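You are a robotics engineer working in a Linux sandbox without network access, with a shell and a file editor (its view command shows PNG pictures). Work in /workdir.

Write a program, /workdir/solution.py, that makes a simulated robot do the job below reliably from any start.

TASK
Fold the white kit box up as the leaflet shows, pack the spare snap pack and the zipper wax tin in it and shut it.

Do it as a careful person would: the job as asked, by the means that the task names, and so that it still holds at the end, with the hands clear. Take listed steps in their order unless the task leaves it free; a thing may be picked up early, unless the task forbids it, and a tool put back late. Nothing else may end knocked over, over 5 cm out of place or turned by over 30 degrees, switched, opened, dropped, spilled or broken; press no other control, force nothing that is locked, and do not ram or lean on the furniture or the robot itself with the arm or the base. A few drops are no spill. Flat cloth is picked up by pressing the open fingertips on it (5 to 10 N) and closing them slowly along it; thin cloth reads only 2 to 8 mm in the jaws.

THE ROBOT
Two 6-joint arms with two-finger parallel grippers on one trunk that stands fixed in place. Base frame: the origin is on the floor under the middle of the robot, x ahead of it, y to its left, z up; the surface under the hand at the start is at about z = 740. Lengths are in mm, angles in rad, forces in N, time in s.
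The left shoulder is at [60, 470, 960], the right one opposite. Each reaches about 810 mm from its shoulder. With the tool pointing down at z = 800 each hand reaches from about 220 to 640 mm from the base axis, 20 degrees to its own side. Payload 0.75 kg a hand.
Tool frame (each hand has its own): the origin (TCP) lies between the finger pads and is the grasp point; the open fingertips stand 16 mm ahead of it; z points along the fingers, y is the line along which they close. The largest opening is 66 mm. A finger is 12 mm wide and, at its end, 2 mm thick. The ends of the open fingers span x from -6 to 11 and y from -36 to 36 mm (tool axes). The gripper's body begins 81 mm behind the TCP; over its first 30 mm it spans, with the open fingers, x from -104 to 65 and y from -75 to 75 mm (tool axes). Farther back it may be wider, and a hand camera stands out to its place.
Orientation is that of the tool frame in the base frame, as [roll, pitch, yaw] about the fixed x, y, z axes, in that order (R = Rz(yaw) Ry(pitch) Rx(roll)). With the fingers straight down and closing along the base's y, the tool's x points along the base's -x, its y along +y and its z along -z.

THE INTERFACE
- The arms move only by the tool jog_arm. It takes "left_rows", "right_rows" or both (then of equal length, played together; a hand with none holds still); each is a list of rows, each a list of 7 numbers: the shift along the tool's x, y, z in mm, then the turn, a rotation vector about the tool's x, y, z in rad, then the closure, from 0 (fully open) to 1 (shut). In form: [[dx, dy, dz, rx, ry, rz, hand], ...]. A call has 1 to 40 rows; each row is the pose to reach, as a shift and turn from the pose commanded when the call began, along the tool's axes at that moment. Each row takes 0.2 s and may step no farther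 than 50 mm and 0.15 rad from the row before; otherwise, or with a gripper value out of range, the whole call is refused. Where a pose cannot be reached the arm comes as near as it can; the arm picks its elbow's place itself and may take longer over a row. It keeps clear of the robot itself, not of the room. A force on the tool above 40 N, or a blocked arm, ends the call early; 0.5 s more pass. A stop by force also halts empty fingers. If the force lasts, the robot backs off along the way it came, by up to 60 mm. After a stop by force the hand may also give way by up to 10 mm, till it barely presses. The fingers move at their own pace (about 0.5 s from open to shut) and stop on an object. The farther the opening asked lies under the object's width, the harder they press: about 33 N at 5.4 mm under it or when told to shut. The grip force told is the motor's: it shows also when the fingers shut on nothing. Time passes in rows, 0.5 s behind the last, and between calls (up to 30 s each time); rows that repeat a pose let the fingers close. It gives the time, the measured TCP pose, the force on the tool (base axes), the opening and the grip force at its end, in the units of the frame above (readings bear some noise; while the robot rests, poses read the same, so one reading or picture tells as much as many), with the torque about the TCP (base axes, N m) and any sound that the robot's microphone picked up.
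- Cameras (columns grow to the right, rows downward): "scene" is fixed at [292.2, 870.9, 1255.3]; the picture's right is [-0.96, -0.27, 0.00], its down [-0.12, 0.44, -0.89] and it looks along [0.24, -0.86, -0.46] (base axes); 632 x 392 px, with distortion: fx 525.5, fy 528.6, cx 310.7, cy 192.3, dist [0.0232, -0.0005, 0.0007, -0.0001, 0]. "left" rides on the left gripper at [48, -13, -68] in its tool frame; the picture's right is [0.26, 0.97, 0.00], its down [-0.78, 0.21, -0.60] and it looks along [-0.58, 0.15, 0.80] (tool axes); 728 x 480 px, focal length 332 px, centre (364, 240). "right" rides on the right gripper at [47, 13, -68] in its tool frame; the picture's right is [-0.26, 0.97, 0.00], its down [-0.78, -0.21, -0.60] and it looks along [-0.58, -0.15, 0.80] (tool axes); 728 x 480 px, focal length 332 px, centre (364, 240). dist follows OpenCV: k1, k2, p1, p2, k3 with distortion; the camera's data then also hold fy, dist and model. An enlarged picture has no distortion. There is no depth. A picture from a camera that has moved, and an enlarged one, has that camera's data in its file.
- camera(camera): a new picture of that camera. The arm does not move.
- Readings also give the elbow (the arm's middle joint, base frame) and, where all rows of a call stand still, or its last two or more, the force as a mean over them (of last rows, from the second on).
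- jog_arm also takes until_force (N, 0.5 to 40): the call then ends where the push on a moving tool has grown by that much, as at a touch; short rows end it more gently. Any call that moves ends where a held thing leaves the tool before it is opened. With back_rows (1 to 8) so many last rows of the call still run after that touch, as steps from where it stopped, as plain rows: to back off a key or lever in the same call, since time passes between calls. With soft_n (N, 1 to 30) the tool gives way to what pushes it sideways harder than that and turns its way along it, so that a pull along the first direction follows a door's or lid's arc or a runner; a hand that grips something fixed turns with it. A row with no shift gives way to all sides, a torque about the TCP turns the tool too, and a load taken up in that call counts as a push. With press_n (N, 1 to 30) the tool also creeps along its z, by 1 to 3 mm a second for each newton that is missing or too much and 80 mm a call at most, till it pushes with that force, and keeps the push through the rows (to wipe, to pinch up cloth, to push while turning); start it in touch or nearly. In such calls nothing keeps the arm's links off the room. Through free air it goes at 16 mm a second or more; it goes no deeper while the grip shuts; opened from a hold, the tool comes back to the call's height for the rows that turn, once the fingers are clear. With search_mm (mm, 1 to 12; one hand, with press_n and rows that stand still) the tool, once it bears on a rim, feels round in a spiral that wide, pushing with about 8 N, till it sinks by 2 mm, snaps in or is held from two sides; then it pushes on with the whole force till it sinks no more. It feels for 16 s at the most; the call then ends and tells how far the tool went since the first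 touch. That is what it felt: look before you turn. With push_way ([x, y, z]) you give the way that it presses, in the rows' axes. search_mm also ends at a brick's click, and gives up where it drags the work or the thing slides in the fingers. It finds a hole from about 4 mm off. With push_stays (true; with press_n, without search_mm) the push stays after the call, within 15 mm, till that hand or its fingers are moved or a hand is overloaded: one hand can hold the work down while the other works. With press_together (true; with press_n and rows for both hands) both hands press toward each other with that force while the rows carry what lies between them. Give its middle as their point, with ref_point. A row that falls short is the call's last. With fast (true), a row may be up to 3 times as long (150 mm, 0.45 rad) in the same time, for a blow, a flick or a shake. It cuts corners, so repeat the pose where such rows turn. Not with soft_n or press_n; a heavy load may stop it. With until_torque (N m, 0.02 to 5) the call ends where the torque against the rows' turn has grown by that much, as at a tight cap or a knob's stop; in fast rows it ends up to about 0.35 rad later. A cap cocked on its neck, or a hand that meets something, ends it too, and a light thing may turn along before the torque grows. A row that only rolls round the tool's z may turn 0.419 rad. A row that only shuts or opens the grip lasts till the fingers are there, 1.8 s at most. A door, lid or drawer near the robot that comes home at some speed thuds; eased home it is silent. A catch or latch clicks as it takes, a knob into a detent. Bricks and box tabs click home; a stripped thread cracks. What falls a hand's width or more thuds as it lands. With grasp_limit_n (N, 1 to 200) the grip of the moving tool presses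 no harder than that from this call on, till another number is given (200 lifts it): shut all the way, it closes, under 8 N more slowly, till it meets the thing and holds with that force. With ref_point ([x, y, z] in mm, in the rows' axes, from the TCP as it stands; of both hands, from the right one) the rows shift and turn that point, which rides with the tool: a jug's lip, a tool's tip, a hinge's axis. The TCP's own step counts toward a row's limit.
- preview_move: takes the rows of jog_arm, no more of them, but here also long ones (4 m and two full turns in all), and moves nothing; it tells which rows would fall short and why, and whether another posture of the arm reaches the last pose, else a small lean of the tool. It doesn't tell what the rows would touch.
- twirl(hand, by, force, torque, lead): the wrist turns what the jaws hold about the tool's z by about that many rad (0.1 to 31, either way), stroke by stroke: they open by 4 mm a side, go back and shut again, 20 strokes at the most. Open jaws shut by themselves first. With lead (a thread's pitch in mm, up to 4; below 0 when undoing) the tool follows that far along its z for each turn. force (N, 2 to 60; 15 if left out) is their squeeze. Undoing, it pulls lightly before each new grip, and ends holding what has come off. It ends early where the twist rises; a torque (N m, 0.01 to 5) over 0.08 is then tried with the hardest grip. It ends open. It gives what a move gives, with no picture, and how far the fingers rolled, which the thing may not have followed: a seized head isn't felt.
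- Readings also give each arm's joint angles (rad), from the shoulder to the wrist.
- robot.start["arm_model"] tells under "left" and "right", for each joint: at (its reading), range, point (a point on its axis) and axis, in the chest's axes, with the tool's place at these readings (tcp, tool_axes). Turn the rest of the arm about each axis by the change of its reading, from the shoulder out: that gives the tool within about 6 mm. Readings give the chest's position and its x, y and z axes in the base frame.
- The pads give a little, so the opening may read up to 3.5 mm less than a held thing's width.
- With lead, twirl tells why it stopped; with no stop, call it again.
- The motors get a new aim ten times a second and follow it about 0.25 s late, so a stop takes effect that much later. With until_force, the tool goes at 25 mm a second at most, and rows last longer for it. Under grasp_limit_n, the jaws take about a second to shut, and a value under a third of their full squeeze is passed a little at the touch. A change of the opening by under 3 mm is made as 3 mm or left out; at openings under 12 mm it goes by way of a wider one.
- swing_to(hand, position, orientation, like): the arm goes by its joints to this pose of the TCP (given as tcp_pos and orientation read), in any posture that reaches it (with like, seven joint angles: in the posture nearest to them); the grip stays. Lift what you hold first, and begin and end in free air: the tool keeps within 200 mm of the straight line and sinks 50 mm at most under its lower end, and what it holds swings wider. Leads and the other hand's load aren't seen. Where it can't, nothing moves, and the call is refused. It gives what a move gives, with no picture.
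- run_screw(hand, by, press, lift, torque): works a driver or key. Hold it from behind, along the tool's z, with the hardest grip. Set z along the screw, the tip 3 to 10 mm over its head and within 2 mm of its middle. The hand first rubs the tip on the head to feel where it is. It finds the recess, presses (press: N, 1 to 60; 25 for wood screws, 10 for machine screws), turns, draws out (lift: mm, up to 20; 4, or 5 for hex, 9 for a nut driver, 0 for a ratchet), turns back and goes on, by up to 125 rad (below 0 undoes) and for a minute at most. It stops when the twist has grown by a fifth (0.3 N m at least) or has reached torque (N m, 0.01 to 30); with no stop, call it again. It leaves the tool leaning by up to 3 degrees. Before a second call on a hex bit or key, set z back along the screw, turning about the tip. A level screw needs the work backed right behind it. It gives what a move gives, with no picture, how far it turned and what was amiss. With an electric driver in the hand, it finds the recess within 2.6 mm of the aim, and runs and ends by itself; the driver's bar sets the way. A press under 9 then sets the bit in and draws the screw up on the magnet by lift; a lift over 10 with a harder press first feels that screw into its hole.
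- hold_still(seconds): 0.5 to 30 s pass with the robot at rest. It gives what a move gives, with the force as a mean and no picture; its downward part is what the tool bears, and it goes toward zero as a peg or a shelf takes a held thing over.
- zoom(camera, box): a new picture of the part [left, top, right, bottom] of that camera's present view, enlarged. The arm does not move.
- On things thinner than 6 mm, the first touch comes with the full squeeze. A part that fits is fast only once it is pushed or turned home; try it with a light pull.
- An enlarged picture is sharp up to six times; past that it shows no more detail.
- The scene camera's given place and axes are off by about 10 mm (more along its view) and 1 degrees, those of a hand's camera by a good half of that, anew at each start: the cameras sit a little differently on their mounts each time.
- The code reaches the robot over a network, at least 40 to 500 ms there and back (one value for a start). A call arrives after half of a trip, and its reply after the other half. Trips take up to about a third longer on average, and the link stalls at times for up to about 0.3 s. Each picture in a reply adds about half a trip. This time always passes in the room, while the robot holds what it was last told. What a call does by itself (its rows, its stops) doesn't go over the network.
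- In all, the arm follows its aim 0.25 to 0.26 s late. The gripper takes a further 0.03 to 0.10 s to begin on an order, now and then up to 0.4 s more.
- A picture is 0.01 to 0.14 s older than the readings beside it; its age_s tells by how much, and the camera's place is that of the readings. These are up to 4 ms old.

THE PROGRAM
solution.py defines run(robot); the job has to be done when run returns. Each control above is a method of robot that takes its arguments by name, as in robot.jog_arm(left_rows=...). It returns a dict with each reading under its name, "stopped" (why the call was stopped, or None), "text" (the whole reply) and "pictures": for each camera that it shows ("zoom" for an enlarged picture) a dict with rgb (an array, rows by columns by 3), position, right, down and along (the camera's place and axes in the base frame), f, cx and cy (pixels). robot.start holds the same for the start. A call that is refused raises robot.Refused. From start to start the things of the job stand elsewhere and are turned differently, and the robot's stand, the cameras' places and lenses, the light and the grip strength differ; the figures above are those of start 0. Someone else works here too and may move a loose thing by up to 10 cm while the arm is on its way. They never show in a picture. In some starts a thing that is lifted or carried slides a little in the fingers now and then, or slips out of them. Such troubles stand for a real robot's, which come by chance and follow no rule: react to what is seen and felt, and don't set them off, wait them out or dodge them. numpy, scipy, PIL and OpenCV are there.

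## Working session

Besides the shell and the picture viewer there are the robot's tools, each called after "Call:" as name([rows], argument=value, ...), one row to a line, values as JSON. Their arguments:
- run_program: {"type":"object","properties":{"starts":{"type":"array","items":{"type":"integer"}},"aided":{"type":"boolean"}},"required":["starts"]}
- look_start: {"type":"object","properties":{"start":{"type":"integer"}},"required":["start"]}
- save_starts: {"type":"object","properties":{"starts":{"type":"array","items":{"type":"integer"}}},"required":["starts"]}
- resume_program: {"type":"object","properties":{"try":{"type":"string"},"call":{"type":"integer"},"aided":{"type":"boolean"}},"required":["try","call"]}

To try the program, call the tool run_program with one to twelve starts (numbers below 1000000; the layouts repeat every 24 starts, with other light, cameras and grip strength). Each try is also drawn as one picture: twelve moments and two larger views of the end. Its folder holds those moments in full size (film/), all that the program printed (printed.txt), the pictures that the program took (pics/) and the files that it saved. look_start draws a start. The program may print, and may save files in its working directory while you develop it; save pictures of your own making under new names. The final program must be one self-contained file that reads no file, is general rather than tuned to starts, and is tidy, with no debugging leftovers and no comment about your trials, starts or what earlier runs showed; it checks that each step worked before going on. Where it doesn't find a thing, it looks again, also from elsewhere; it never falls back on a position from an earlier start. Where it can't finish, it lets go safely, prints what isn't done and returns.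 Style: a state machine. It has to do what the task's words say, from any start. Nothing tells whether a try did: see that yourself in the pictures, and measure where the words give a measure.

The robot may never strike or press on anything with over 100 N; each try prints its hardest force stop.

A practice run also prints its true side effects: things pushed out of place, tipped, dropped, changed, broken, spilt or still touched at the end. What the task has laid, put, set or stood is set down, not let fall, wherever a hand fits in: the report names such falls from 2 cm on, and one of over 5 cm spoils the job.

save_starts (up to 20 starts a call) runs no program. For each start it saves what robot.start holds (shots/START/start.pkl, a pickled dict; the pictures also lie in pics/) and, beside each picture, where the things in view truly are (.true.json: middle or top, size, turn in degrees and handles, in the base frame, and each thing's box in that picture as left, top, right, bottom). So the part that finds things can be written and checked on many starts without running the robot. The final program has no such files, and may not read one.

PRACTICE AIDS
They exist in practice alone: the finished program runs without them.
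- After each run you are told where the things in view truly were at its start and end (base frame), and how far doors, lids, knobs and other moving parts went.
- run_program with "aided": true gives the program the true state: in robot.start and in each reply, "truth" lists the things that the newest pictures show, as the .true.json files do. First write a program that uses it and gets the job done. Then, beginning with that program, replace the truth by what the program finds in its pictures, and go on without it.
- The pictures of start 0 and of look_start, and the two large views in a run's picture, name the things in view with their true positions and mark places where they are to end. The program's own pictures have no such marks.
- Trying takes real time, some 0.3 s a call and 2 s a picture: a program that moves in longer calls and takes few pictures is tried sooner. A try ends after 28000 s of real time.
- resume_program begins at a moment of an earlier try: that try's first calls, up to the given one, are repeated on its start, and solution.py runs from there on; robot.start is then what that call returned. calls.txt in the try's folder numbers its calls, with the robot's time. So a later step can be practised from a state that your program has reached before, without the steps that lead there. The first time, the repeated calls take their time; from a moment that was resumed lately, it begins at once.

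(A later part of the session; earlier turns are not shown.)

View /workdir/pics/all0.png

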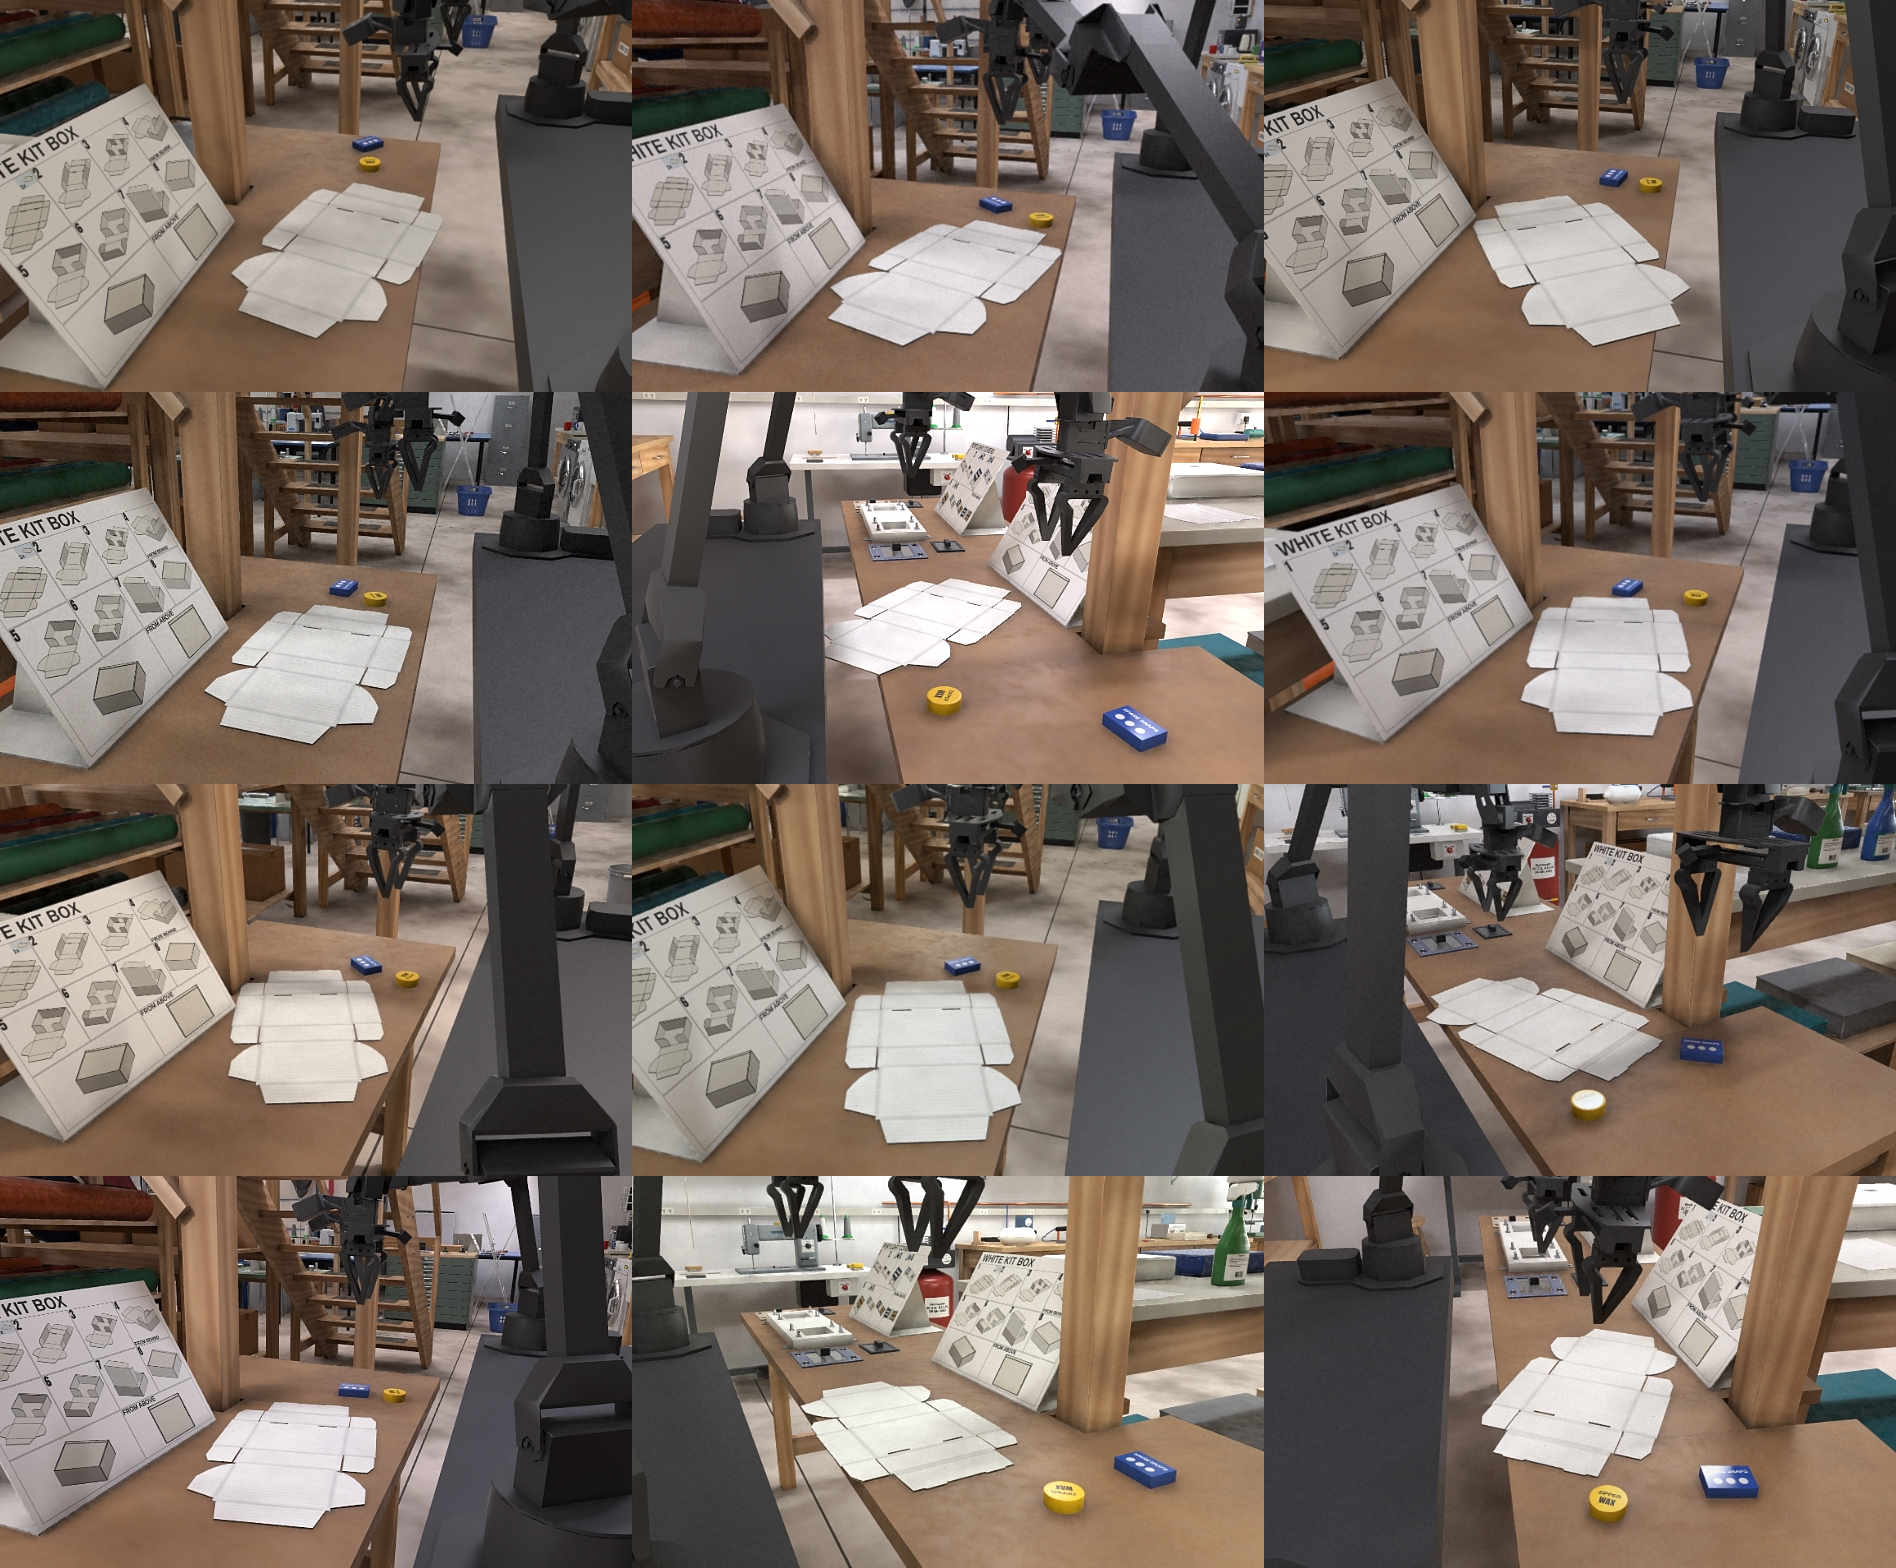

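View /workdir/pics/all1.png

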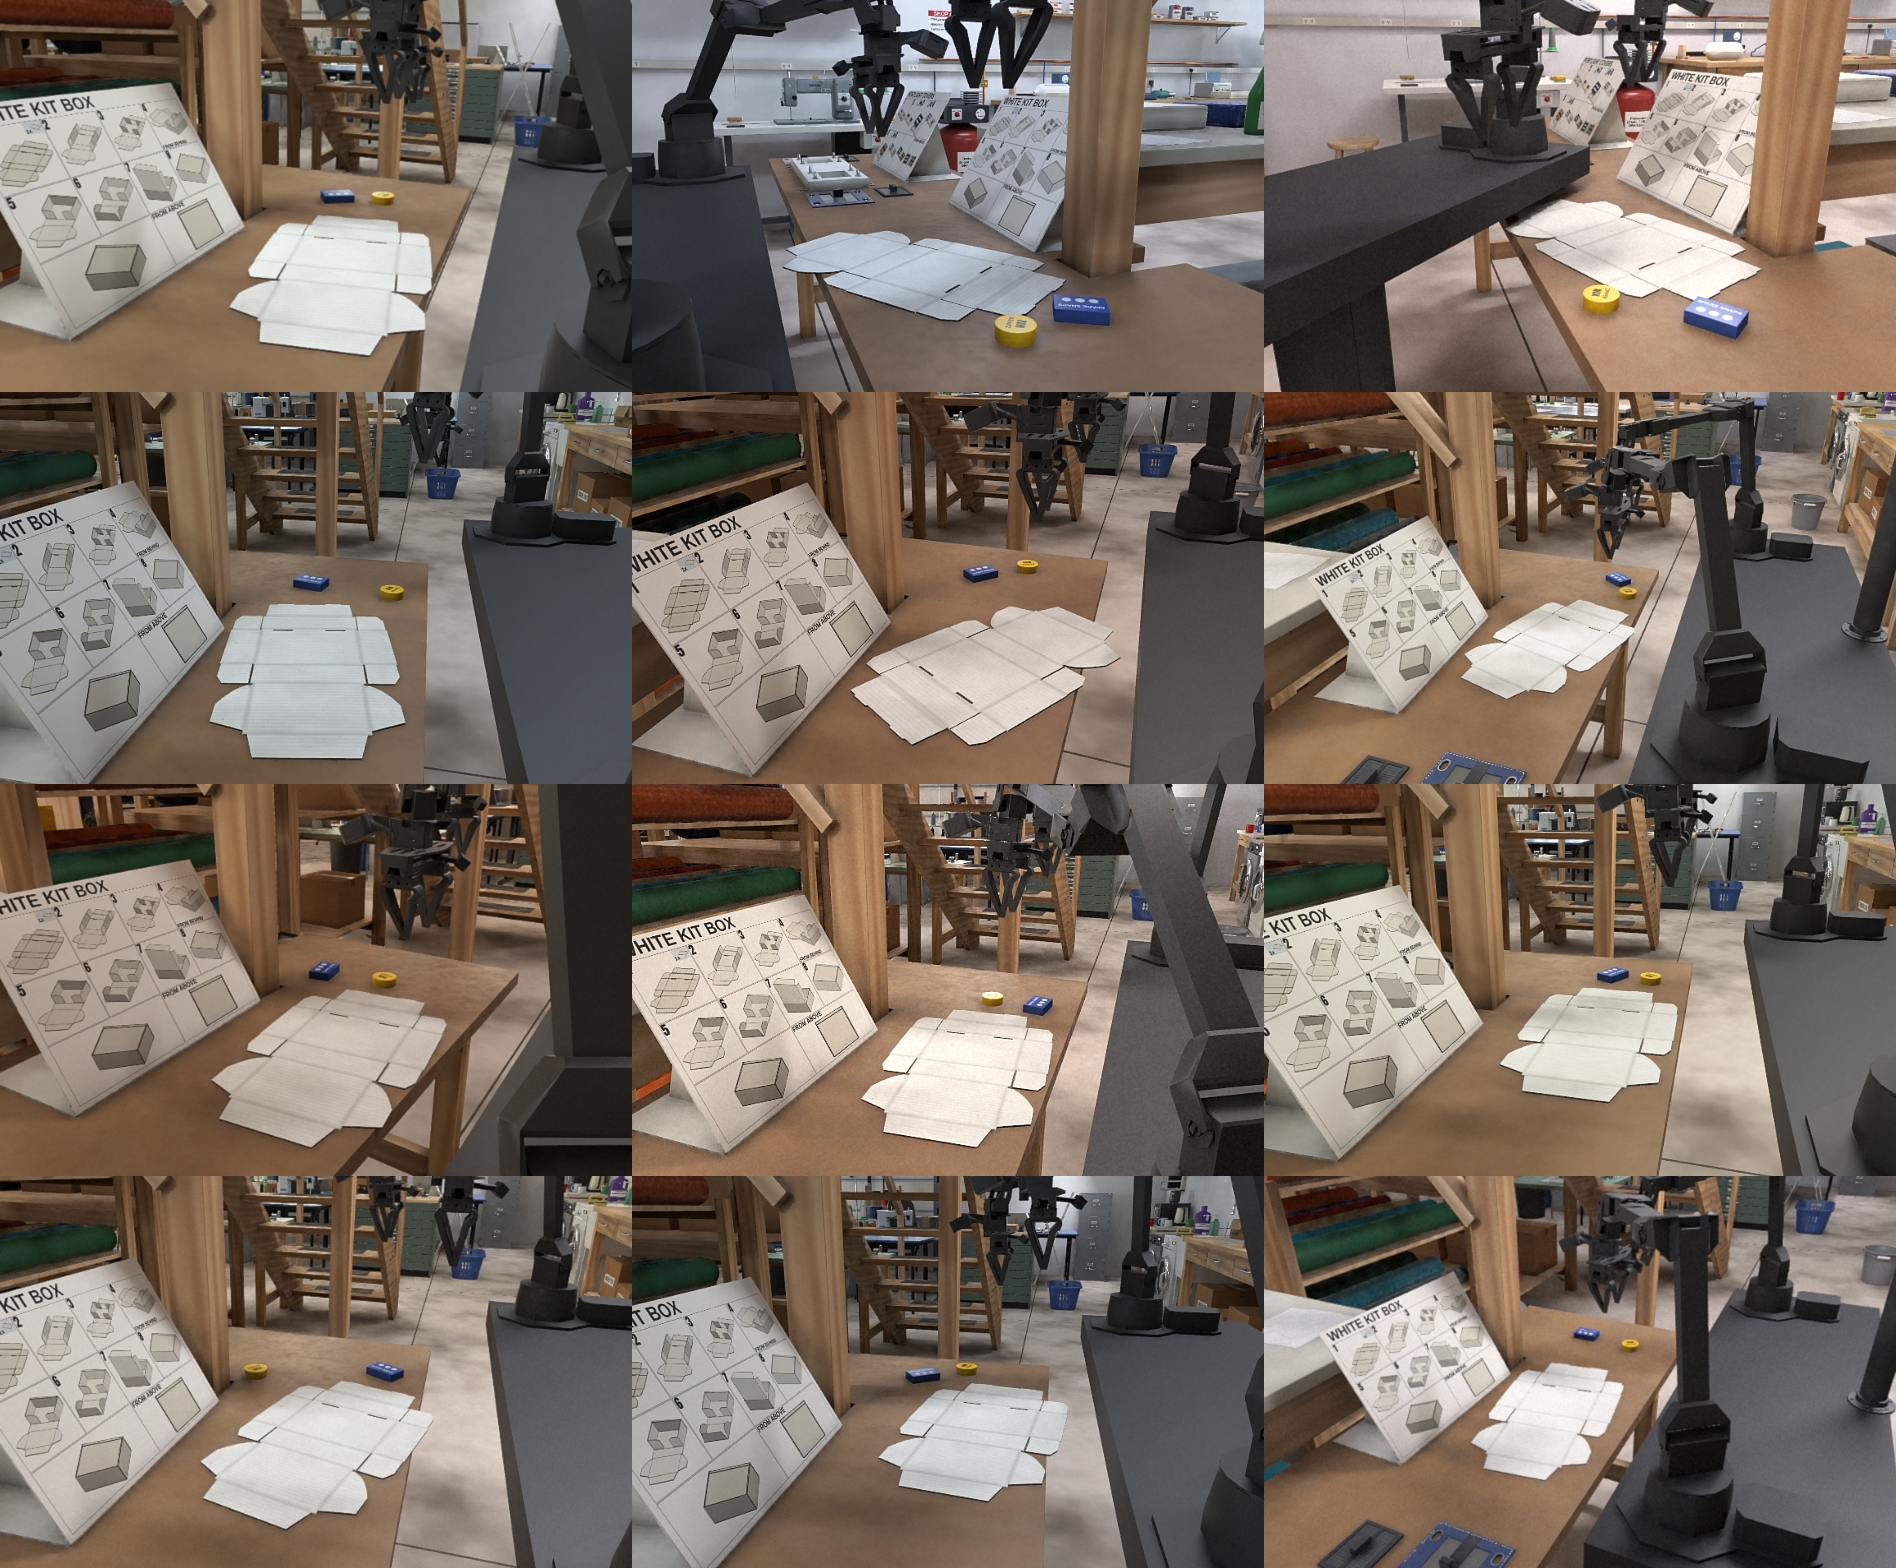

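```bash
cd /workdir; cat > solution.py <<'E'
import numpy as np, time, os
def run(robot):
    print(os.getcwd(), os.listdir('.'))
    print(robot.start.keys())
    print(robot.start.get('truth'))
    for b in ([0,90,130,220],[90,80,220,210],[10,180,140,310],[100,150,230,280],[60,220,200,360],[220,170,440,350],[330,0,480,130]):
        r=robot.zoom(camera='scene',box=b)
        print(r['text'], r['pictures']['zoom']['rgb'].shape)
    r=robot.jog_arm(left_rows=[[0,0,0,0,0,0,1]]*4)
    print(r['text'], r.keys())
    r=robot.zoom(camera='scene',box=[330,0,480,130])
E
```

```text
(no output)
```

Call:
run_program(starts=[5], aided=true)

```text
start 5: the program ran to its end; ended at 3 s after 9 calls; force stops 0; side effects: none; picture: runs/004_start5/film.png
truly, at the start (base frame, mm): white kit box middle [453.0, -7.0, 741.0], turned 18.0 degrees; spare snap pack middle [487.0, -234.0, 749.0], turned 82.0 degrees; white kit box inside top [453.0, -5.0, 743.0], turned 18.0 degrees; zipper wax tin middle [332.0, -231.0, 749.0], turned -173.0 degrees; white kit box left back ear middle [316.0, 45.0, 741.0], turned to 0.0 degrees (shut 90.0, open 0.0); white kit box left side middle [345.0, -43.0, 741.0], turned to 0.0 degrees (shut 90.0, open 0.0); white kit box left lid wing middle [297.0, 137.0, 741.0], turned to 0.0 degrees (shut 90.0, open 0.0); white kit box back wall middle [423.0, 82.0, 741.0], turned to -0.0 degrees (shut 90.0, open 0.0); white kit box lid middle [395.0, 167.0, 741.0], turned to 0.0 degrees (shut 90.0, open 0.0); white kit box left front ear middle [374.0, -131.0, 741.0], turned to -0.0 degrees (shut 90.0, open 0.0); white kit box lid flap middle [368.0, 247.0, 741.0], turned to 0.0 degrees (shut 90.0, open 0.0); white kit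 box front wall middle [483.0, -97.0, 741.0], turned to -0.0 degrees (shut 90.0, open 0.0); white kit box inner wall middle [502.0, -155.0, 741.0], turned to -0.0 degrees (shut 90.0, open 0.0); white kit box wall top middle [493.0, -126.0, 741.0], turned to -0.0 degrees (shut 90.0, open 0.0); white kit box right back ear middle [532.0, 117.0, 741.0], turned to 0.0 degrees (shut 90.0, open 0.0); white kit box right lid wing middle [491.0, 202.0, 741.0], turned to 0.0 degrees (shut 90.0, open 0.0)
truly, at the end (base frame, mm): white kit box middle [453.0, -7.0, 741.0], turned 18.0 degrees; spare snap pack middle [487.0, -234.0, 749.0], turned 82.0 degrees; white kit box inside top [453.0, -5.0, 743.0], turned 18.0 degrees; zipper wax tin middle [332.0, -231.0, 749.0], turned -173.0 degrees; white kit box left back ear middle [316.0, 45.0, 741.0], turned to 0.0 degrees (shut 90.0, open 0.0); white kit box left side middle [345.0, -43.0, 741.0], turned to 0.0 degrees (shut 90.0, open 0.0); white kit box left lid wing middle [297.0, 137.0, 741.0], turned to 0.0 degrees (shut 90.0, open 0.0); white kit box back wall middle [423.0, 82.0, 741.0], turned to -0.0 degrees (shut 90.0, open 0.0); white kit box lid middle [395.0, 167.0, 741.0], turned to 0.0 degrees (shut 90.0, open 0.0); white kit box left front ear middle [374.0, -131.0, 741.0], turned to -0.0 degrees (shut 90.0, open 0.0); white kit box lid flap middle [368.0, 247.0, 741.0], turned to 0.0 degrees (shut 90.0, open 0.0); white kit box front wall middle [483.0, -97.0, 741.0], turned to -0.0 degrees (shut 90.0, open 0.0); white kit box inner wall middle [502.0, -155.0, 741.0], turned to -0.0 degrees (shut 90.0, open 0.0); white kit box wall top middle [493.0, -126.0, 741.0], turned to -0.0 degrees (shut 90.0, open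 0.0); white kit box right back ear middle [532.0, 117.0, 741.0], turned to 0.0 degrees (shut 90.0, open 0.0); white kit box right lid wing middle [491.0, 202.0, 741.0], turned to 0.0 degrees (shut 90.0, open 0.0)
truly, parts that move: white kit box left back ear turns from 90 (shut) to 0 (open) degrees: 0 at the start, 0 to 0 on the way, 0 at the end; white kit box left side turns from 90 (shut) to 0 (open) degrees: 0 at the start, 0 to 0 on the way, 0 at the end; white kit box left lid wing turns from 90 (shut) to 0 (open) degrees: 0 at the start, 0 to 0 on the way, 0 at the end; white kit box back wall turns from 90 (shut) to 0 (open) degrees: -0 at the start, -0 to -0 on the way, -0 at the end; white kit box lid turns from 90 (shut) to 0 (open) degrees: 0 at the start, 0 to 0 on the way, 0 at the end; white kit box left front ear turns from 90 (shut) to 0 (open) degrees: -0 at the start, -0 to -0 on the way, -0 at the end; white kit box lid flap turns from 90 (shut) to 0 (open) degrees: 0 at the start, 0 to 0 on the way, 0 at the end; white kit box front wall turns from 90 (shut) to 0 (open) degrees: -0 at the start, -0 to -0 on the way, -0 at the end
0, 741.0]], 'moves': 'turns', 'axis': [-0.95, -0.32, 0.0], 'pivot': [494.0, -129.0, 741.0], 'now': -0.0, 'shut_open': [90.0, 0.0]}, {'name': 'white kit box wall top', 'centre': [493.0, -126.0, 741.0], 'moves': 'turns', 'axis': [-0.95, -0.32, 0.0], 'pivot': [492.0, -122.0, 741.0], 'now': -0.0, 'shut_open': [90.0, 0.0]}, {'name': 'white kit box right back ear', 'centre': [532.0, 117.0, 741.0], 'handles': [[521.0, 137.0, 741.0]], 'moves': 'turns', 'axis': [0.95, 0.32, 0.0], 'pivot': [542.0, 89.0, 741.0], 'now': 0.0, 'shut_open': [90.0, 0.0]}, {'name': 'white kit box right lid wing', 'centre': [491.0, 202.0, 741.0], 'handles':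 [[505.0, 221.0, 741.0]], 'moves': 'turns', 'axis': [0.32, -0.95, 0.0], 'pivot': [473.0, 193.0, 741.0], 'now': 0.0, 'shut_open': [90.0, 0.0]}]
3.02 times; it has an f, cx and cy of its own (389, 632, 3)
3.02 times; it has an f, cx and cy of its own (389, 632, 3)
3.03 times; it has an f, cx and cy of its own (389, 632, 3)
3.02 times; it has an f, cx and cy of its own (389, 632, 3)
2.81 times; it has an f, cx and cy of its own (389, 632, 3)
2.18 times; it has an f, cx and cy of its own (389, 632, 3)
3.02 times; it has an f, cx and cy of its own (389, 632, 3)
time_s: 2.4
left_tcp_pos: [288.4, 29.9, 1039.4]
left_orientation: [3.129, -0.005, 3.14]
left_ft_force: [3.4, -6.8, 3.4]
left_mean force: [1.98, -4.22, 2.5]
left_torque: [0.18, 0.08, 0.0]
left_finger_gap: 0.0
left_finger_force: 25.9
left_joint angles: [1.093, 0.529, 0.0, 0.874, 0.0, 1.752, 1.089]
left_elbow: [153.0, 290.0, 1189.0]
right_tcp_pos: [321.5, -268.3, 1064.5]
right_orientation: [-3.135, -0.005, 3.14]
right_ft_force: [1.3, 0.8, 0.3]
right_mean force: [1.06, 0.22, 0.97]
right_torque: [0.01, 0.07, 0.03]
right_finger_gap: 66.1
right_finger_force: 0.2
right_joint angles: [0.658, -0.089, 0.0, 1.66, -0.002, 1.581, 0.658]
right_elbow: [85.9, -450.0, 1264.0]
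left joints allow a turn about the tool's z of: [4.014, -1.92]
chest position: [-0.1, -0.1, 960.0]
chest axes: [[1.0, 0.0, 0.0], [0.0, 1.0, 0.0], [0.0, 0.0, 1.0]] dict_keys(['stopped', 'text', 'time_s', 'left_tcp_pos', 'left_orientation', 'left_ft_force', 'left_mean force', 'left_torque', 'left_finger_gap', 'left_finger_force', 'left_joint angles', 'left_elbow', 'right_tcp_pos', 'right_orientation', 'right_ft_force', 'right_mean force', 'right_torque', 'right_finger_gap', 'right_finger_force', 'right_joint angles', 'right_elbow', "left joints allow a turn about the tool's z of", 'chest position', 'chest axes', 'truth', 'pictures'])
```

```bash
cd /workdir; ls -R runs/004_start5; cat runs/004_start5/calls.txt; head -c 600 runs/004_start5/printed.txt; python3 -c "
from PIL import Image
import glob
f=sorted(glob.glob('runs/004_start5/pics/*zoom*.png'))
W=Image.new('RGB',(632*3,392*3))
for i,p in enumerate(f): W.paste(Image.open(p),((i%3)*632,(i//3)*392))
W.save('pics/z.png')"
```

```text
runs/004_start5:
calls.txt
film
film.png
pics
printed.txt
solution.py

runs/004_start5/film:
00_0s.png
01_0s.png
02_0s.png
03_0s.png
04_0s.png
05_0s.png
06_3s.png
07_3s.png
08_3s.png
09_3s.png
10_3s.png
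11_3s.png

runs/004_start5/pics:
000_left.json
000_left.png
000_right.json
000_right.png
000_scene.json
000_scene.png
001_zoom.json
001_zoom.png
002_zoom.json
002_zoom.png
003_zoom.json
003_zoom.png
004_zoom.json
004_zoom.png
005_zoom.json
005_zoom.png
006_zoom.json
006_zoom.png
007_zoom.json
007_zoom.png
009_zoom.json
009_zoom.png
1 0.1 s zoom
2 0.2 s zoom
3 0.3 s zoom
4 0.4 s zoom
5 0.5 s zoom
6 0.6 s zoom
7 0.6 s zoom
8 2.4 s jog_arm
9 2.5 s zoom
/workdir/runs/004_start5 ['.link', 'solution.py', 'printed.txt', 'pics']
dict_keys(['stopped', 'text', 'time_s', 'left_tcp_pos', 'left_orientation', 'left_ft_force', 'left_torque', 'left_finger_gap', 'left_finger_force', 'left_joint angles', 'left_elbow', 'right_tcp_pos', 'right_orientation', 'right_ft_force', 'right_torque', 'right_finger_gap', 'right_finger_force', 'right_joint angles', 'right_elbow', 'chest position', 'chest axes', 'truth', 'pictures', 'arm_model'])
[{'name': 'white kit box', 'centre': [453.0, -7.0, 741.0], 'size': [173.0, 133.0, 3.0], 'yaw': 18.0, 'tilt': 0, 'foot_top_z': 
```

View /workdir/pics/z.png

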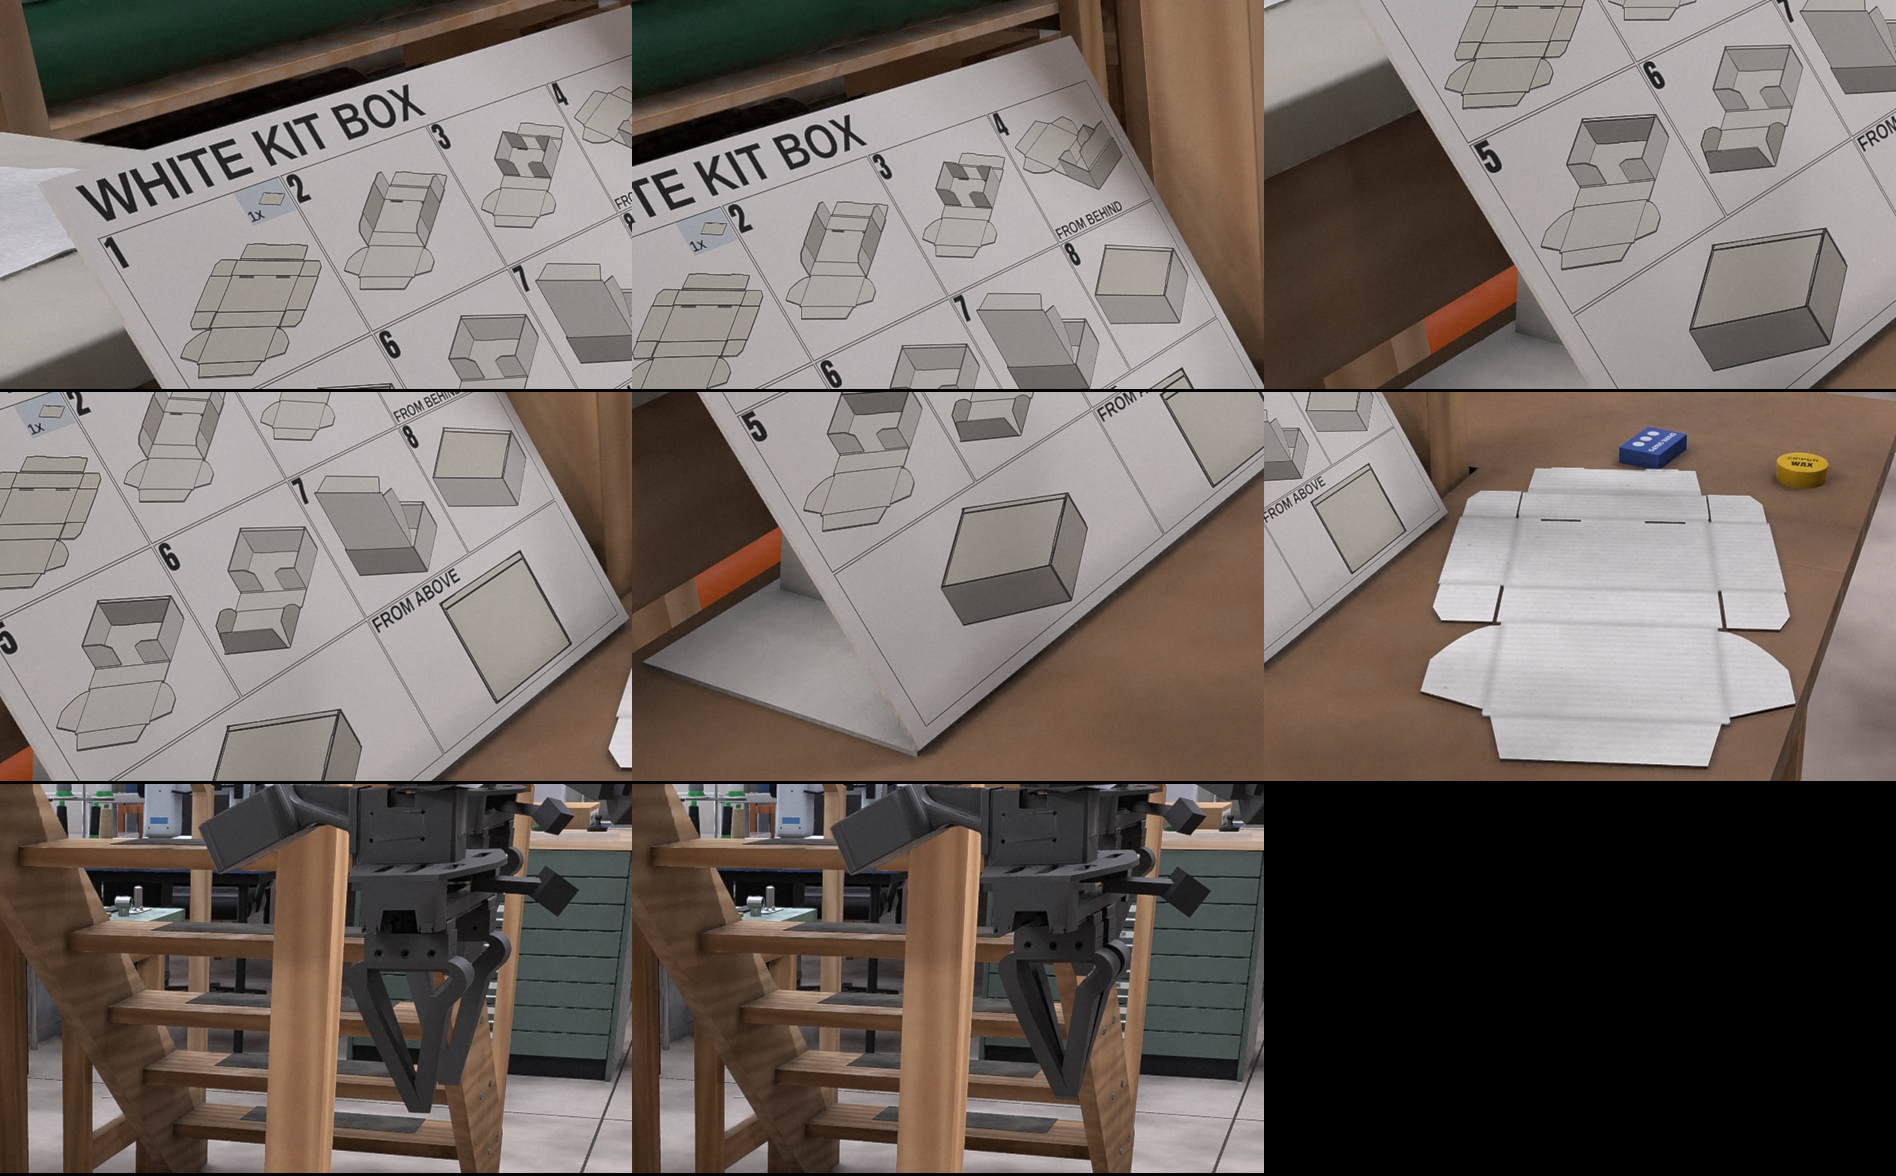

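```bash
cd /workdir; which gcc g++ cc clang; python3 -c "
import numpy,scipy,cv2,PIL;print(numpy.__version__,scipy.__version__,cv2.__version__)
try:
    import matplotlib;print('mpl')
except Exception as e: print(e)"
cat > geo0.py <<'E'
import json,numpy as np,collections
acc=collections.defaultdict(list)
for s in range(24):
    T={}
    for c in ['scene','left','right']:
        for t in json.load(open(f'shots/{s}/pics/000_{c}.true.json'))['things']: T[t['name']]=t
    b=T['white kit box']; c=np.array(b['centre'][:2]); y=np.radians(b['yaw'])
    # refine yaw
    num=den=0
    for n,d in [('lid flap',(0,1)),('lid',(0,1)),('inner wall',(0,-1)),('wall top',(0,-1)),('front wall',(0,-1))]:
        t=T.get('white kit box '+n)
        if t is None: continue
        for k in ['centre','pivot']:
            p=np.array(t[k][:2])-c; a=np.arctan2(p[1],p[0])-np.arctan2(d[1],d[0])-y; a=(a+np.pi)%(2*np.pi)-np.pi
            num+=a*(p@p); den+=p@p
    y+=num/den
    R=np.array([[np.cos(y),np.sin(y)],[-np.sin(y),np.cos(y)]])
    for n,t in T.items():
        if 'moves' in t:
            for k in ['centre','pivot']: acc[n,k].append(R@(np.array(t[k][:2])-c))
            if 'handles' in t: acc[n,'h'].append(R@(np.array(t['handles'][0][:2])-c))
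            acc[n,'axis'].append(R@np.array(t['axis'][:2]))
for k in sorted(acc): print(k,np.round(np.mean(acc[k],0),2),np.round(np.std(acc[k],0),2),len(acc[k]))
E
python3 geo0.py
```

```text
2.3.5 1.16.1 4.12.0
No module named 'matplotlib'
('white kit box back wall', 'axis') [1. 0.] [0. 0.] 24
('white kit box back wall', 'centre') [-0.18 94.14] [0.37 0.45] 24
('white kit box back wall', 'pivot') [-1.00e-02  6.66e+01] [0.3  0.41] 24
('white kit box front wall', 'axis') [-1. -0.] [0. 0.] 24
('white kit box front wall', 'centre') [-8.000e-02 -9.431e+01] [0.36 0.34] 24
('white kit box front wall', 'pivot') [-4.000e-02 -6.675e+01] [0.37 0.42] 24
('white kit box inner wall', 'axis') [-1. -0.] [0. 0.] 18
('white kit box inner wall', 'centre') [-5.0000e-02 -1.5566e+02] [0.37 0.3 ] 18
('white kit box inner wall', 'h') [-9.000e-02 -1.748e+02] [0.4  0.34] 18
('white kit box inner wall', 'pivot') [-8.0000e-02 -1.2834e+02] [0.43 0.28] 18
('white kit box left back ear', 'axis') [1. 0.] [0. 0.] 24
('white kit box left back ear', 'centre') [-113.99   92.52] [0.42 0.32] 24
('white kit box left back ear', 'h') [-103.19  115.04] [0.4  0.36] 24
('white kit box left back ear', 'pivot') [-114.69   63.23] [0.35 0.32] 24
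('white kit box left front ear', 'axis') [-1. -0.] [0. 0.] 22
('white kit box left front ear', 'centre') [-114.18  -92.69] [0.35 0.3 ] 22
('white kit box left front ear', 'h') [-103.22 -115.29] [0.53 0.3 ] 22
('white kit box left front ear', 'pivot') [-114.76  -63.23] [0.37 0.39] 22
('white kit box left lid wing', 'axis') [-0.  1.] [0. 0.] 24
('white kit box left lid wing', 'centre') [-102.57  185.99] [0.4  0.37] 24
('white kit box left lid wing', 'h') [-121.09  199.69] [0.37 0.37] 24
('white kit box left lid wing', 'pivot') [-82.04 183.41] [0.36 0.27] 24
('white kit box left side', 'axis') [-0.  1.] [0. 0.] 24
('white kit box left side', 'centre') [-114.25   -0.12] [0.34 0.46] 24
('white kit box left side', 'pivot') [-8.655e+01 -1.000e-02] [0.37 0.38] 24
('white kit box lid', 'axis') [1. 0.] [0. 0.] 24
('white kit box lid', 'centre') [-9.0000e-02  1.8323e+02] [0.5  0.35] 24
('white kit box lid', 'pivot') [-5.0000e-02  1.2149e+02] [0.36 0.4 ] 24
('white kit box lid flap', 'axis') [1. 0.] [0. 0.] 13
('white kit box lid flap', 'centre') [-9.0000e-02  2.6749e+02] [0.22 0.43] 13
('white kit box lid flap', 'h') [-4.0000e-02  2.8351e+02] [0.37 0.43] 13
('white kit box lid flap', 'pivot') [-1.3000e-01  2.4463e+02] [0.4  0.41] 13
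('white kit box right back ear', 'axis') [1. 0.] [0. 0.] 24
('white kit box right back ear', 'centre') [113.91  92.61] [0.44 0.43] 24
('white kit box right back ear', 'h') [109.75 115.16] [0.44 0.41] 24
('white kit box right back ear', 'pivot') [114.6   63.19] [0.37 0.4 ] 24
('white kit box right front ear', 'axis') [-1. -0.] [0. 0.] 14
('white kit box right front ear', 'centre') [114.06 -92.43] [0.28 0.41] 14
('white kit box right front ear', 'h') [ 109.76 -115.12] [0.31 0.42] 14
('white kit box right front ear', 'pivot') [114.72 -63.18] [0.42 0.48] 14
('white kit box right lid wing', 'axis') [ 0. -1.] [0. 0.] 10
('white kit box right lid wing', 'centre') [102.18 186.04] [0.3  0.35] 10
('white kit box right lid wing', 'h') [121.07 199.7 ] [0.35 0.31] 10
('white kit box right lid wing', 'pivot') [ 81.96 183.21] [0.34 0.4 ] 10
('white kit box right side', 'axis') [-0. -1.] [0. 0.] 20
('white kit box right side', 'centre') [114.07  -0.21] [0.45 0.36] 20
('white kit box right side', 'pivot') [ 8.64e+01 -7.00e-02] [0.42 0.35] 20
('white kit box wall top', 'axis') [-1. -0.] [0. 0.] 22
('white kit box wall top', 'centre') [-1.0000e-01 -1.2527e+02] [0.32 0.36] 22
('white kit box wall top', 'pivot') [  -0.16 -121.76] [0.38 0.34] 22which: no gcc in (/usr/local/sbin:/usr/local/bin:/usr/sbin:/usr/bin:/sbin:/bin)
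which: no g++ in (/usr/local/sbin:/usr/local/bin:/usr/sbin:/usr/bin:/sbin:/bin)
which: no cc in (/usr/local/sbin:/usr/local/bin:/usr/sbin:/usr/bin:/sbin:/bin)
which: no clang in (/usr/local/sbin:/usr/local/bin:/usr/sbin:/usr/bin:/sbin:/bin)
```

View /workdir/runs/004_start5/film.png

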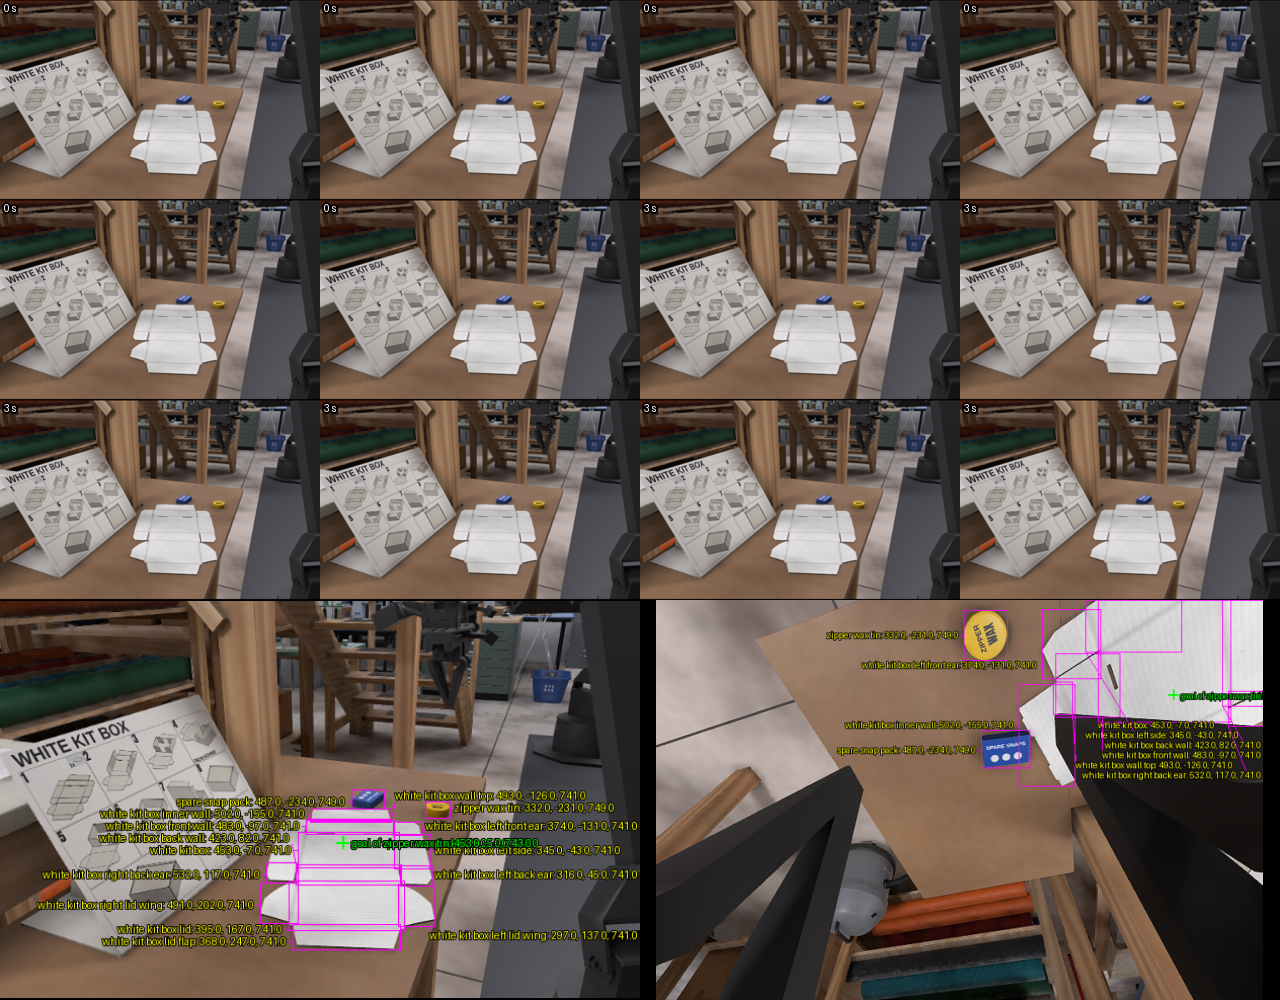

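```bash
mkdir -p /workdir/src; cd /workdir; cat > src/base.py <<'E'
import math
import numpy as np
import cv2
from scipy.spatial.transform import Rotation

X, Y, Z = np.eye(3)
RAD = math.pi / 180


def unit(v):
    v = np.asarray(v, float)
    return v / np.linalg.norm(v)


def rot(vector):
    return cv2.Rodrigues(np.asarray(vector, float))[0]


def rotvec(matrix):
    return Rotation.from_matrix(matrix).as_rotvec()


def pose(R=None, p=(0, 0, 0)):
    T = np.eye(4)
    if R is not None:
        T[:3, :3] = R
    T[:3, 3] = p
    return T


def inv(T):
    return pose(T[:3, :3].T, -T[:3, :3].T @ T[:3, 3])


def apply(T, points):
    return np.asarray(points, float) @ T[:3, :3].T + T[:3, 3]


def turn_about(point, vector):
    R = rot(vector)
    return pose(R, np.asarray(point, float) - R @ np.asarray(point, float))


def blend(A, B, t):
    return pose(A[:3, :3] @ rot(t * rotvec(A[:3, :3].T @ B[:3, :3])), (1 - t) * A[:3, 3] + t * B[:3, 3])


def axes(z, x=None, y=None):
    z = unit(z)
    if x is not None:
        x = unit(np.asarray(x, float) - z * (z @ x))
        return np.column_stack([x, np.cross(z, x), z])
    y = unit(np.asarray(y, float) - z * (z @ y))
    return np.column_stack([np.cross(y, z), y, z])


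def wrap(a):
    return (a + math.pi) % (2 * math.pi) - math.pi
E
cat > src/kin0.py <<'E'
from base import *
SH={'left':np.array([60,470,960.]),'right':np.array([60,-470,960.])}
L1=305.9;L2=300.;L3=199.8;A0=0.1965
def ik(hand,T):
    """q1(azimuth),q2,q4,q5,q6,q7 in right-arm convention; slack = spare reach"""
    R=T[:3,:3];w=T[:3,3]-L3*R[:,2]-SH[hand]
    az=math.atan2(w[1],w[0]);r=math.hypot(w[0],w[1]);d=np.linalg.norm(w)
    slack=L1+L2-d
    d=min(d,L1+L2-1e-6)
    bend=math.acos((d*d-L1*L1-L2*L2)/(2*L1*L2))
    up=math.atan2(r,w[2])-math.atan2(L2*math.sin(bend),L1+L2*math.cos(bend))
    q2=up-A0;q4=bend+A0
    F=rot(Z*az)@rot(Y*(q2+q4))
    M=F.T@R
    q6=math.acos(np.clip(M[2,2],-1,1));q5=math.atan2(M[1,2],M[0,2]);q7=math.atan2(M[2,1],-M[2,0])
    return np.array([az,q2,q4,q5,q6,q7]),slack
if __name__=='__main__':
    import pickle
    for s in range(3):
      d=pickle.load(open(f'/workdir/shots/{s}/start.pkl','rb'))
      for h in SH:
        T=pose(Rotation.from_euler('xyz',d[h+'_orientation']).as_matrix(),d[h+'_tcp_pos'])
        print(h,ik(h,T),d[h+'_joint angles'])
E
cd src; python3 kin0.py
cat > /workdir/src/dev.py <<'E'
from base import *
from kin0 import *
import time, pickle
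np.set_printoptions(precision=1,suppress=True,linewidth=200)
def rd(r,h): return pose(Rotation.from_euler('xyz',r[h+'_orientation']).as_matrix(),r[h+'_tcp_pos'])
class Bot:
    def __init__(s,robot):
        s.robot=robot;s.r=robot.start
        s.cmd={h:rd(s.r,h) for h in SH};s.grip={h:(1. if s.r[h+'_finger_gap']<10 else 0.) for h in SH}
        s.truth={};s.upd(s.r)
    def upd(s,r):
        for t in r.get('truth') or []: s.truth[t['name'].replace('white kit box ','')]=t
    def T(s,h): return rd(s.r,h)
    def go(s,step=30,turn=0.14,hold=0,grip={},verbose=True,**kw):
        paths={h:kw.pop(h) for h in list(kw) if h in SH}
        for h in paths:
            if not isinstance(paths[h],list): paths[h]=[paths[h]]
        s.grip.update(grip)
        n=len(next(iter(paths.values())));seq={h:[] for h in paths};prev={h:s.cmd[h] for h in paths}
        for i in range(n):
            k=1
            for h in paths:
                D=inv(prev[h])@paths[h][i]
                k=max(k,math.ceil(np.linalg.norm(D[:3,3])/step),math.ceil(np.linalg.norm(rotvec(D[:3,:3]))/turn))
            for h in paths:
                seq[h]+=[blend(prev[h],paths[h][i],(j+1)/k) for j in range(k)];prev[h]=paths[h][i]
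        for h in paths: seq[h]+=[seq[h][-1]]*hold
        N=len(seq[h])
        for a in range(0,N,40):
            rows={}
            for h in paths:
                rows[h+'_rows']=[[*map(float,D[:3,3]),*map(float,rotvec(D[:3,:3])),s.grip[h]] for D in (inv(s.cmd[h])@T for T in seq[h][a:a+40])]
                s.cmd[h]=seq[h][a:a+40][-1]
            t=time.time();s.r=s.robot.jog_arm(**rows,**kw);s.upd(s.r)
            if verbose:
                for h in paths:
                    M=s.T(h);print(f"t={s.r['time_s']:.1f} ({time.time()-t:.1f}s) {h} pos",M[:3,3],'err',M[:3,3]-s.cmd[h][:3,3],rotvec(M[:3,:3]@s.cmd[h][:3,:3].T)/RAD,'F',s.r[h+'_ft_force'],'gap',s.r[h+'_finger_gap'],s.r['stopped'] or '')
            if s.r['stopped']: break
        return s.r
    def pic(s,c):
        r=s.robot.camera(camera=c);s.upd(r);return r['pictures'][c]
    def zoom(s,c,p,half):
        P=s.robot.start['pictures'][c] if 'pictures' in s.robot.start and c in s.robot.start['pictures'] else s.pic(c)
        d=np.array(p)-P['position'];z=d@P['along'];u=P['cx']+P['f']*(d@P['right'])/z;v=P['cy']+P['f']*(d@P['down'])/z
        w=half*P['f']/z
        r=s.robot.zoom(camera=c,box=[int(max(0,u-w)),int(max(0,v-w*.62)),int(min(632,u+w)),int(min(392,v+w*.62))]);s.upd(r);return r['pictures']['zoom']
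    def angles(s):
        print({k:t['now'] for k,t in s.truth.items() if 'now' in t and abs(t['now'])>0.4},s.truth['white kit box']['centre'],s.truth['white kit box']['yaw'],s.truth['white kit box']['tilt'])
    def box(s):
        t=s.truth['white kit box'];return pose(rot(Z*t['yaw']*RAD),[*t['centre'][:2],740])
def tool(p,az,el,roll=0,tip=16):
    """tip at p; pointing along azimuth az (deg), el deg below horizontal; roll 0: tool x down/back"""
    R=rot(Z*az*RAD)@rot(Y*(90+el)*RAD)@rot(Z*roll*RAD)
    return pose(R,np.array(p,float)-tip*R[:,2])
E
cd /workdir; cat > solution.py <<'E'
import sys; sys.path.insert(0,'/workdir/src')
from dev import *
def run(robot):
    b=Bot(robot)
    b.go(left=tool([330,130,1000],-50,100),right=tool([330,-200,1000],45,100),hold=2)
    b.pic('left');b.pic('right')
    b.go(left=tool([380,100,950],-50,110),right=tool([400,-200,950],45,110),hold=2)
    b.pic('left');b.pic('right')
    b.go(left=tool([380,100,950],-50,110),right=tool([400,-200,950],45,110),hold=4,grip=dict(left=1,right=1))
    b.pic('left');b.pic('right')
    # finger shape, seen by the scene camera
    b.go(left=tool([400,300,900],15,90,0),hold=4,grip=dict(left=0))
    b.zoom('scene',[400,300,1000],220)
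    b.zoom('scene',[400,300,950],100)
    b.go(left=tool([400,300,900],15,90,90),hold=4,grip=dict(left=0))
    b.zoom('scene',[400,300,1000],220)
    b.zoom('scene',[400,300,950],100)
    b.go(left=tool([400,300,900],15,90,90),hold=4,grip=dict(left=1))
    b.zoom('scene',[400,300,1000],220)
    b.zoom('scene',[400,300,950],100)
    b.zoom('scene',[400,300,910],50)
    print(b.r['text'])
E
```

```text
left (array([-9.54239355e-01,  5.23995488e-01,  1.01780122e+00, -3.63203164e-05,
        1.61527397e+00, -9.52591368e-01]), np.float64(50.368751864235946)) [0.953, 0.524, 0.0, 1.019, 0.0, 1.614, 0.951]
right (array([ 0.87103504,  0.08791961,  1.42791652, -0.00170685,  1.63555092,
        0.87150411]), np.float64(111.25294816687403)) [0.871, 0.089, 0.0, 1.428, 0.0, 1.637, 0.869]
left (array([-1.00117039,  0.88771095,  0.30321975, -0.00196662,  1.96444179,
       -0.99827187]), np.float64(0.8622959338389364)) [1.0, 0.883, 0.0, 0.314, 0.003, 1.958, 0.998]
right (array([ 4.84009680e-01, -1.23532209e-01,  1.76603674e+00, -1.70156872e-03,
        1.50788557e+00,  4.83511898e-01]), np.float64(177.17398648425535)) [0.483, -0.122, 0.0, 1.765, 0.0, 1.508, 0.482]
left (array([-9.18873889e-01,  3.59399438e-01,  1.18591267e+00,  8.83350204e-04,
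        1.60894637e+00, -9.17216059e-01]), np.float64(72.63510114332621)) [0.918, 0.36, 0.0, 1.187, 0.0, 1.609, 0.916]
right (array([7.20810134e-01, 1.81293454e-01, 1.41197349e+00, 9.69260286e-04,
       1.55943978e+00, 7.19171420e-01]), np.float64(108.4795535234718)) [0.721, 0.182, 0.0, 1.412, 0.0, 1.559, 0.719]
```

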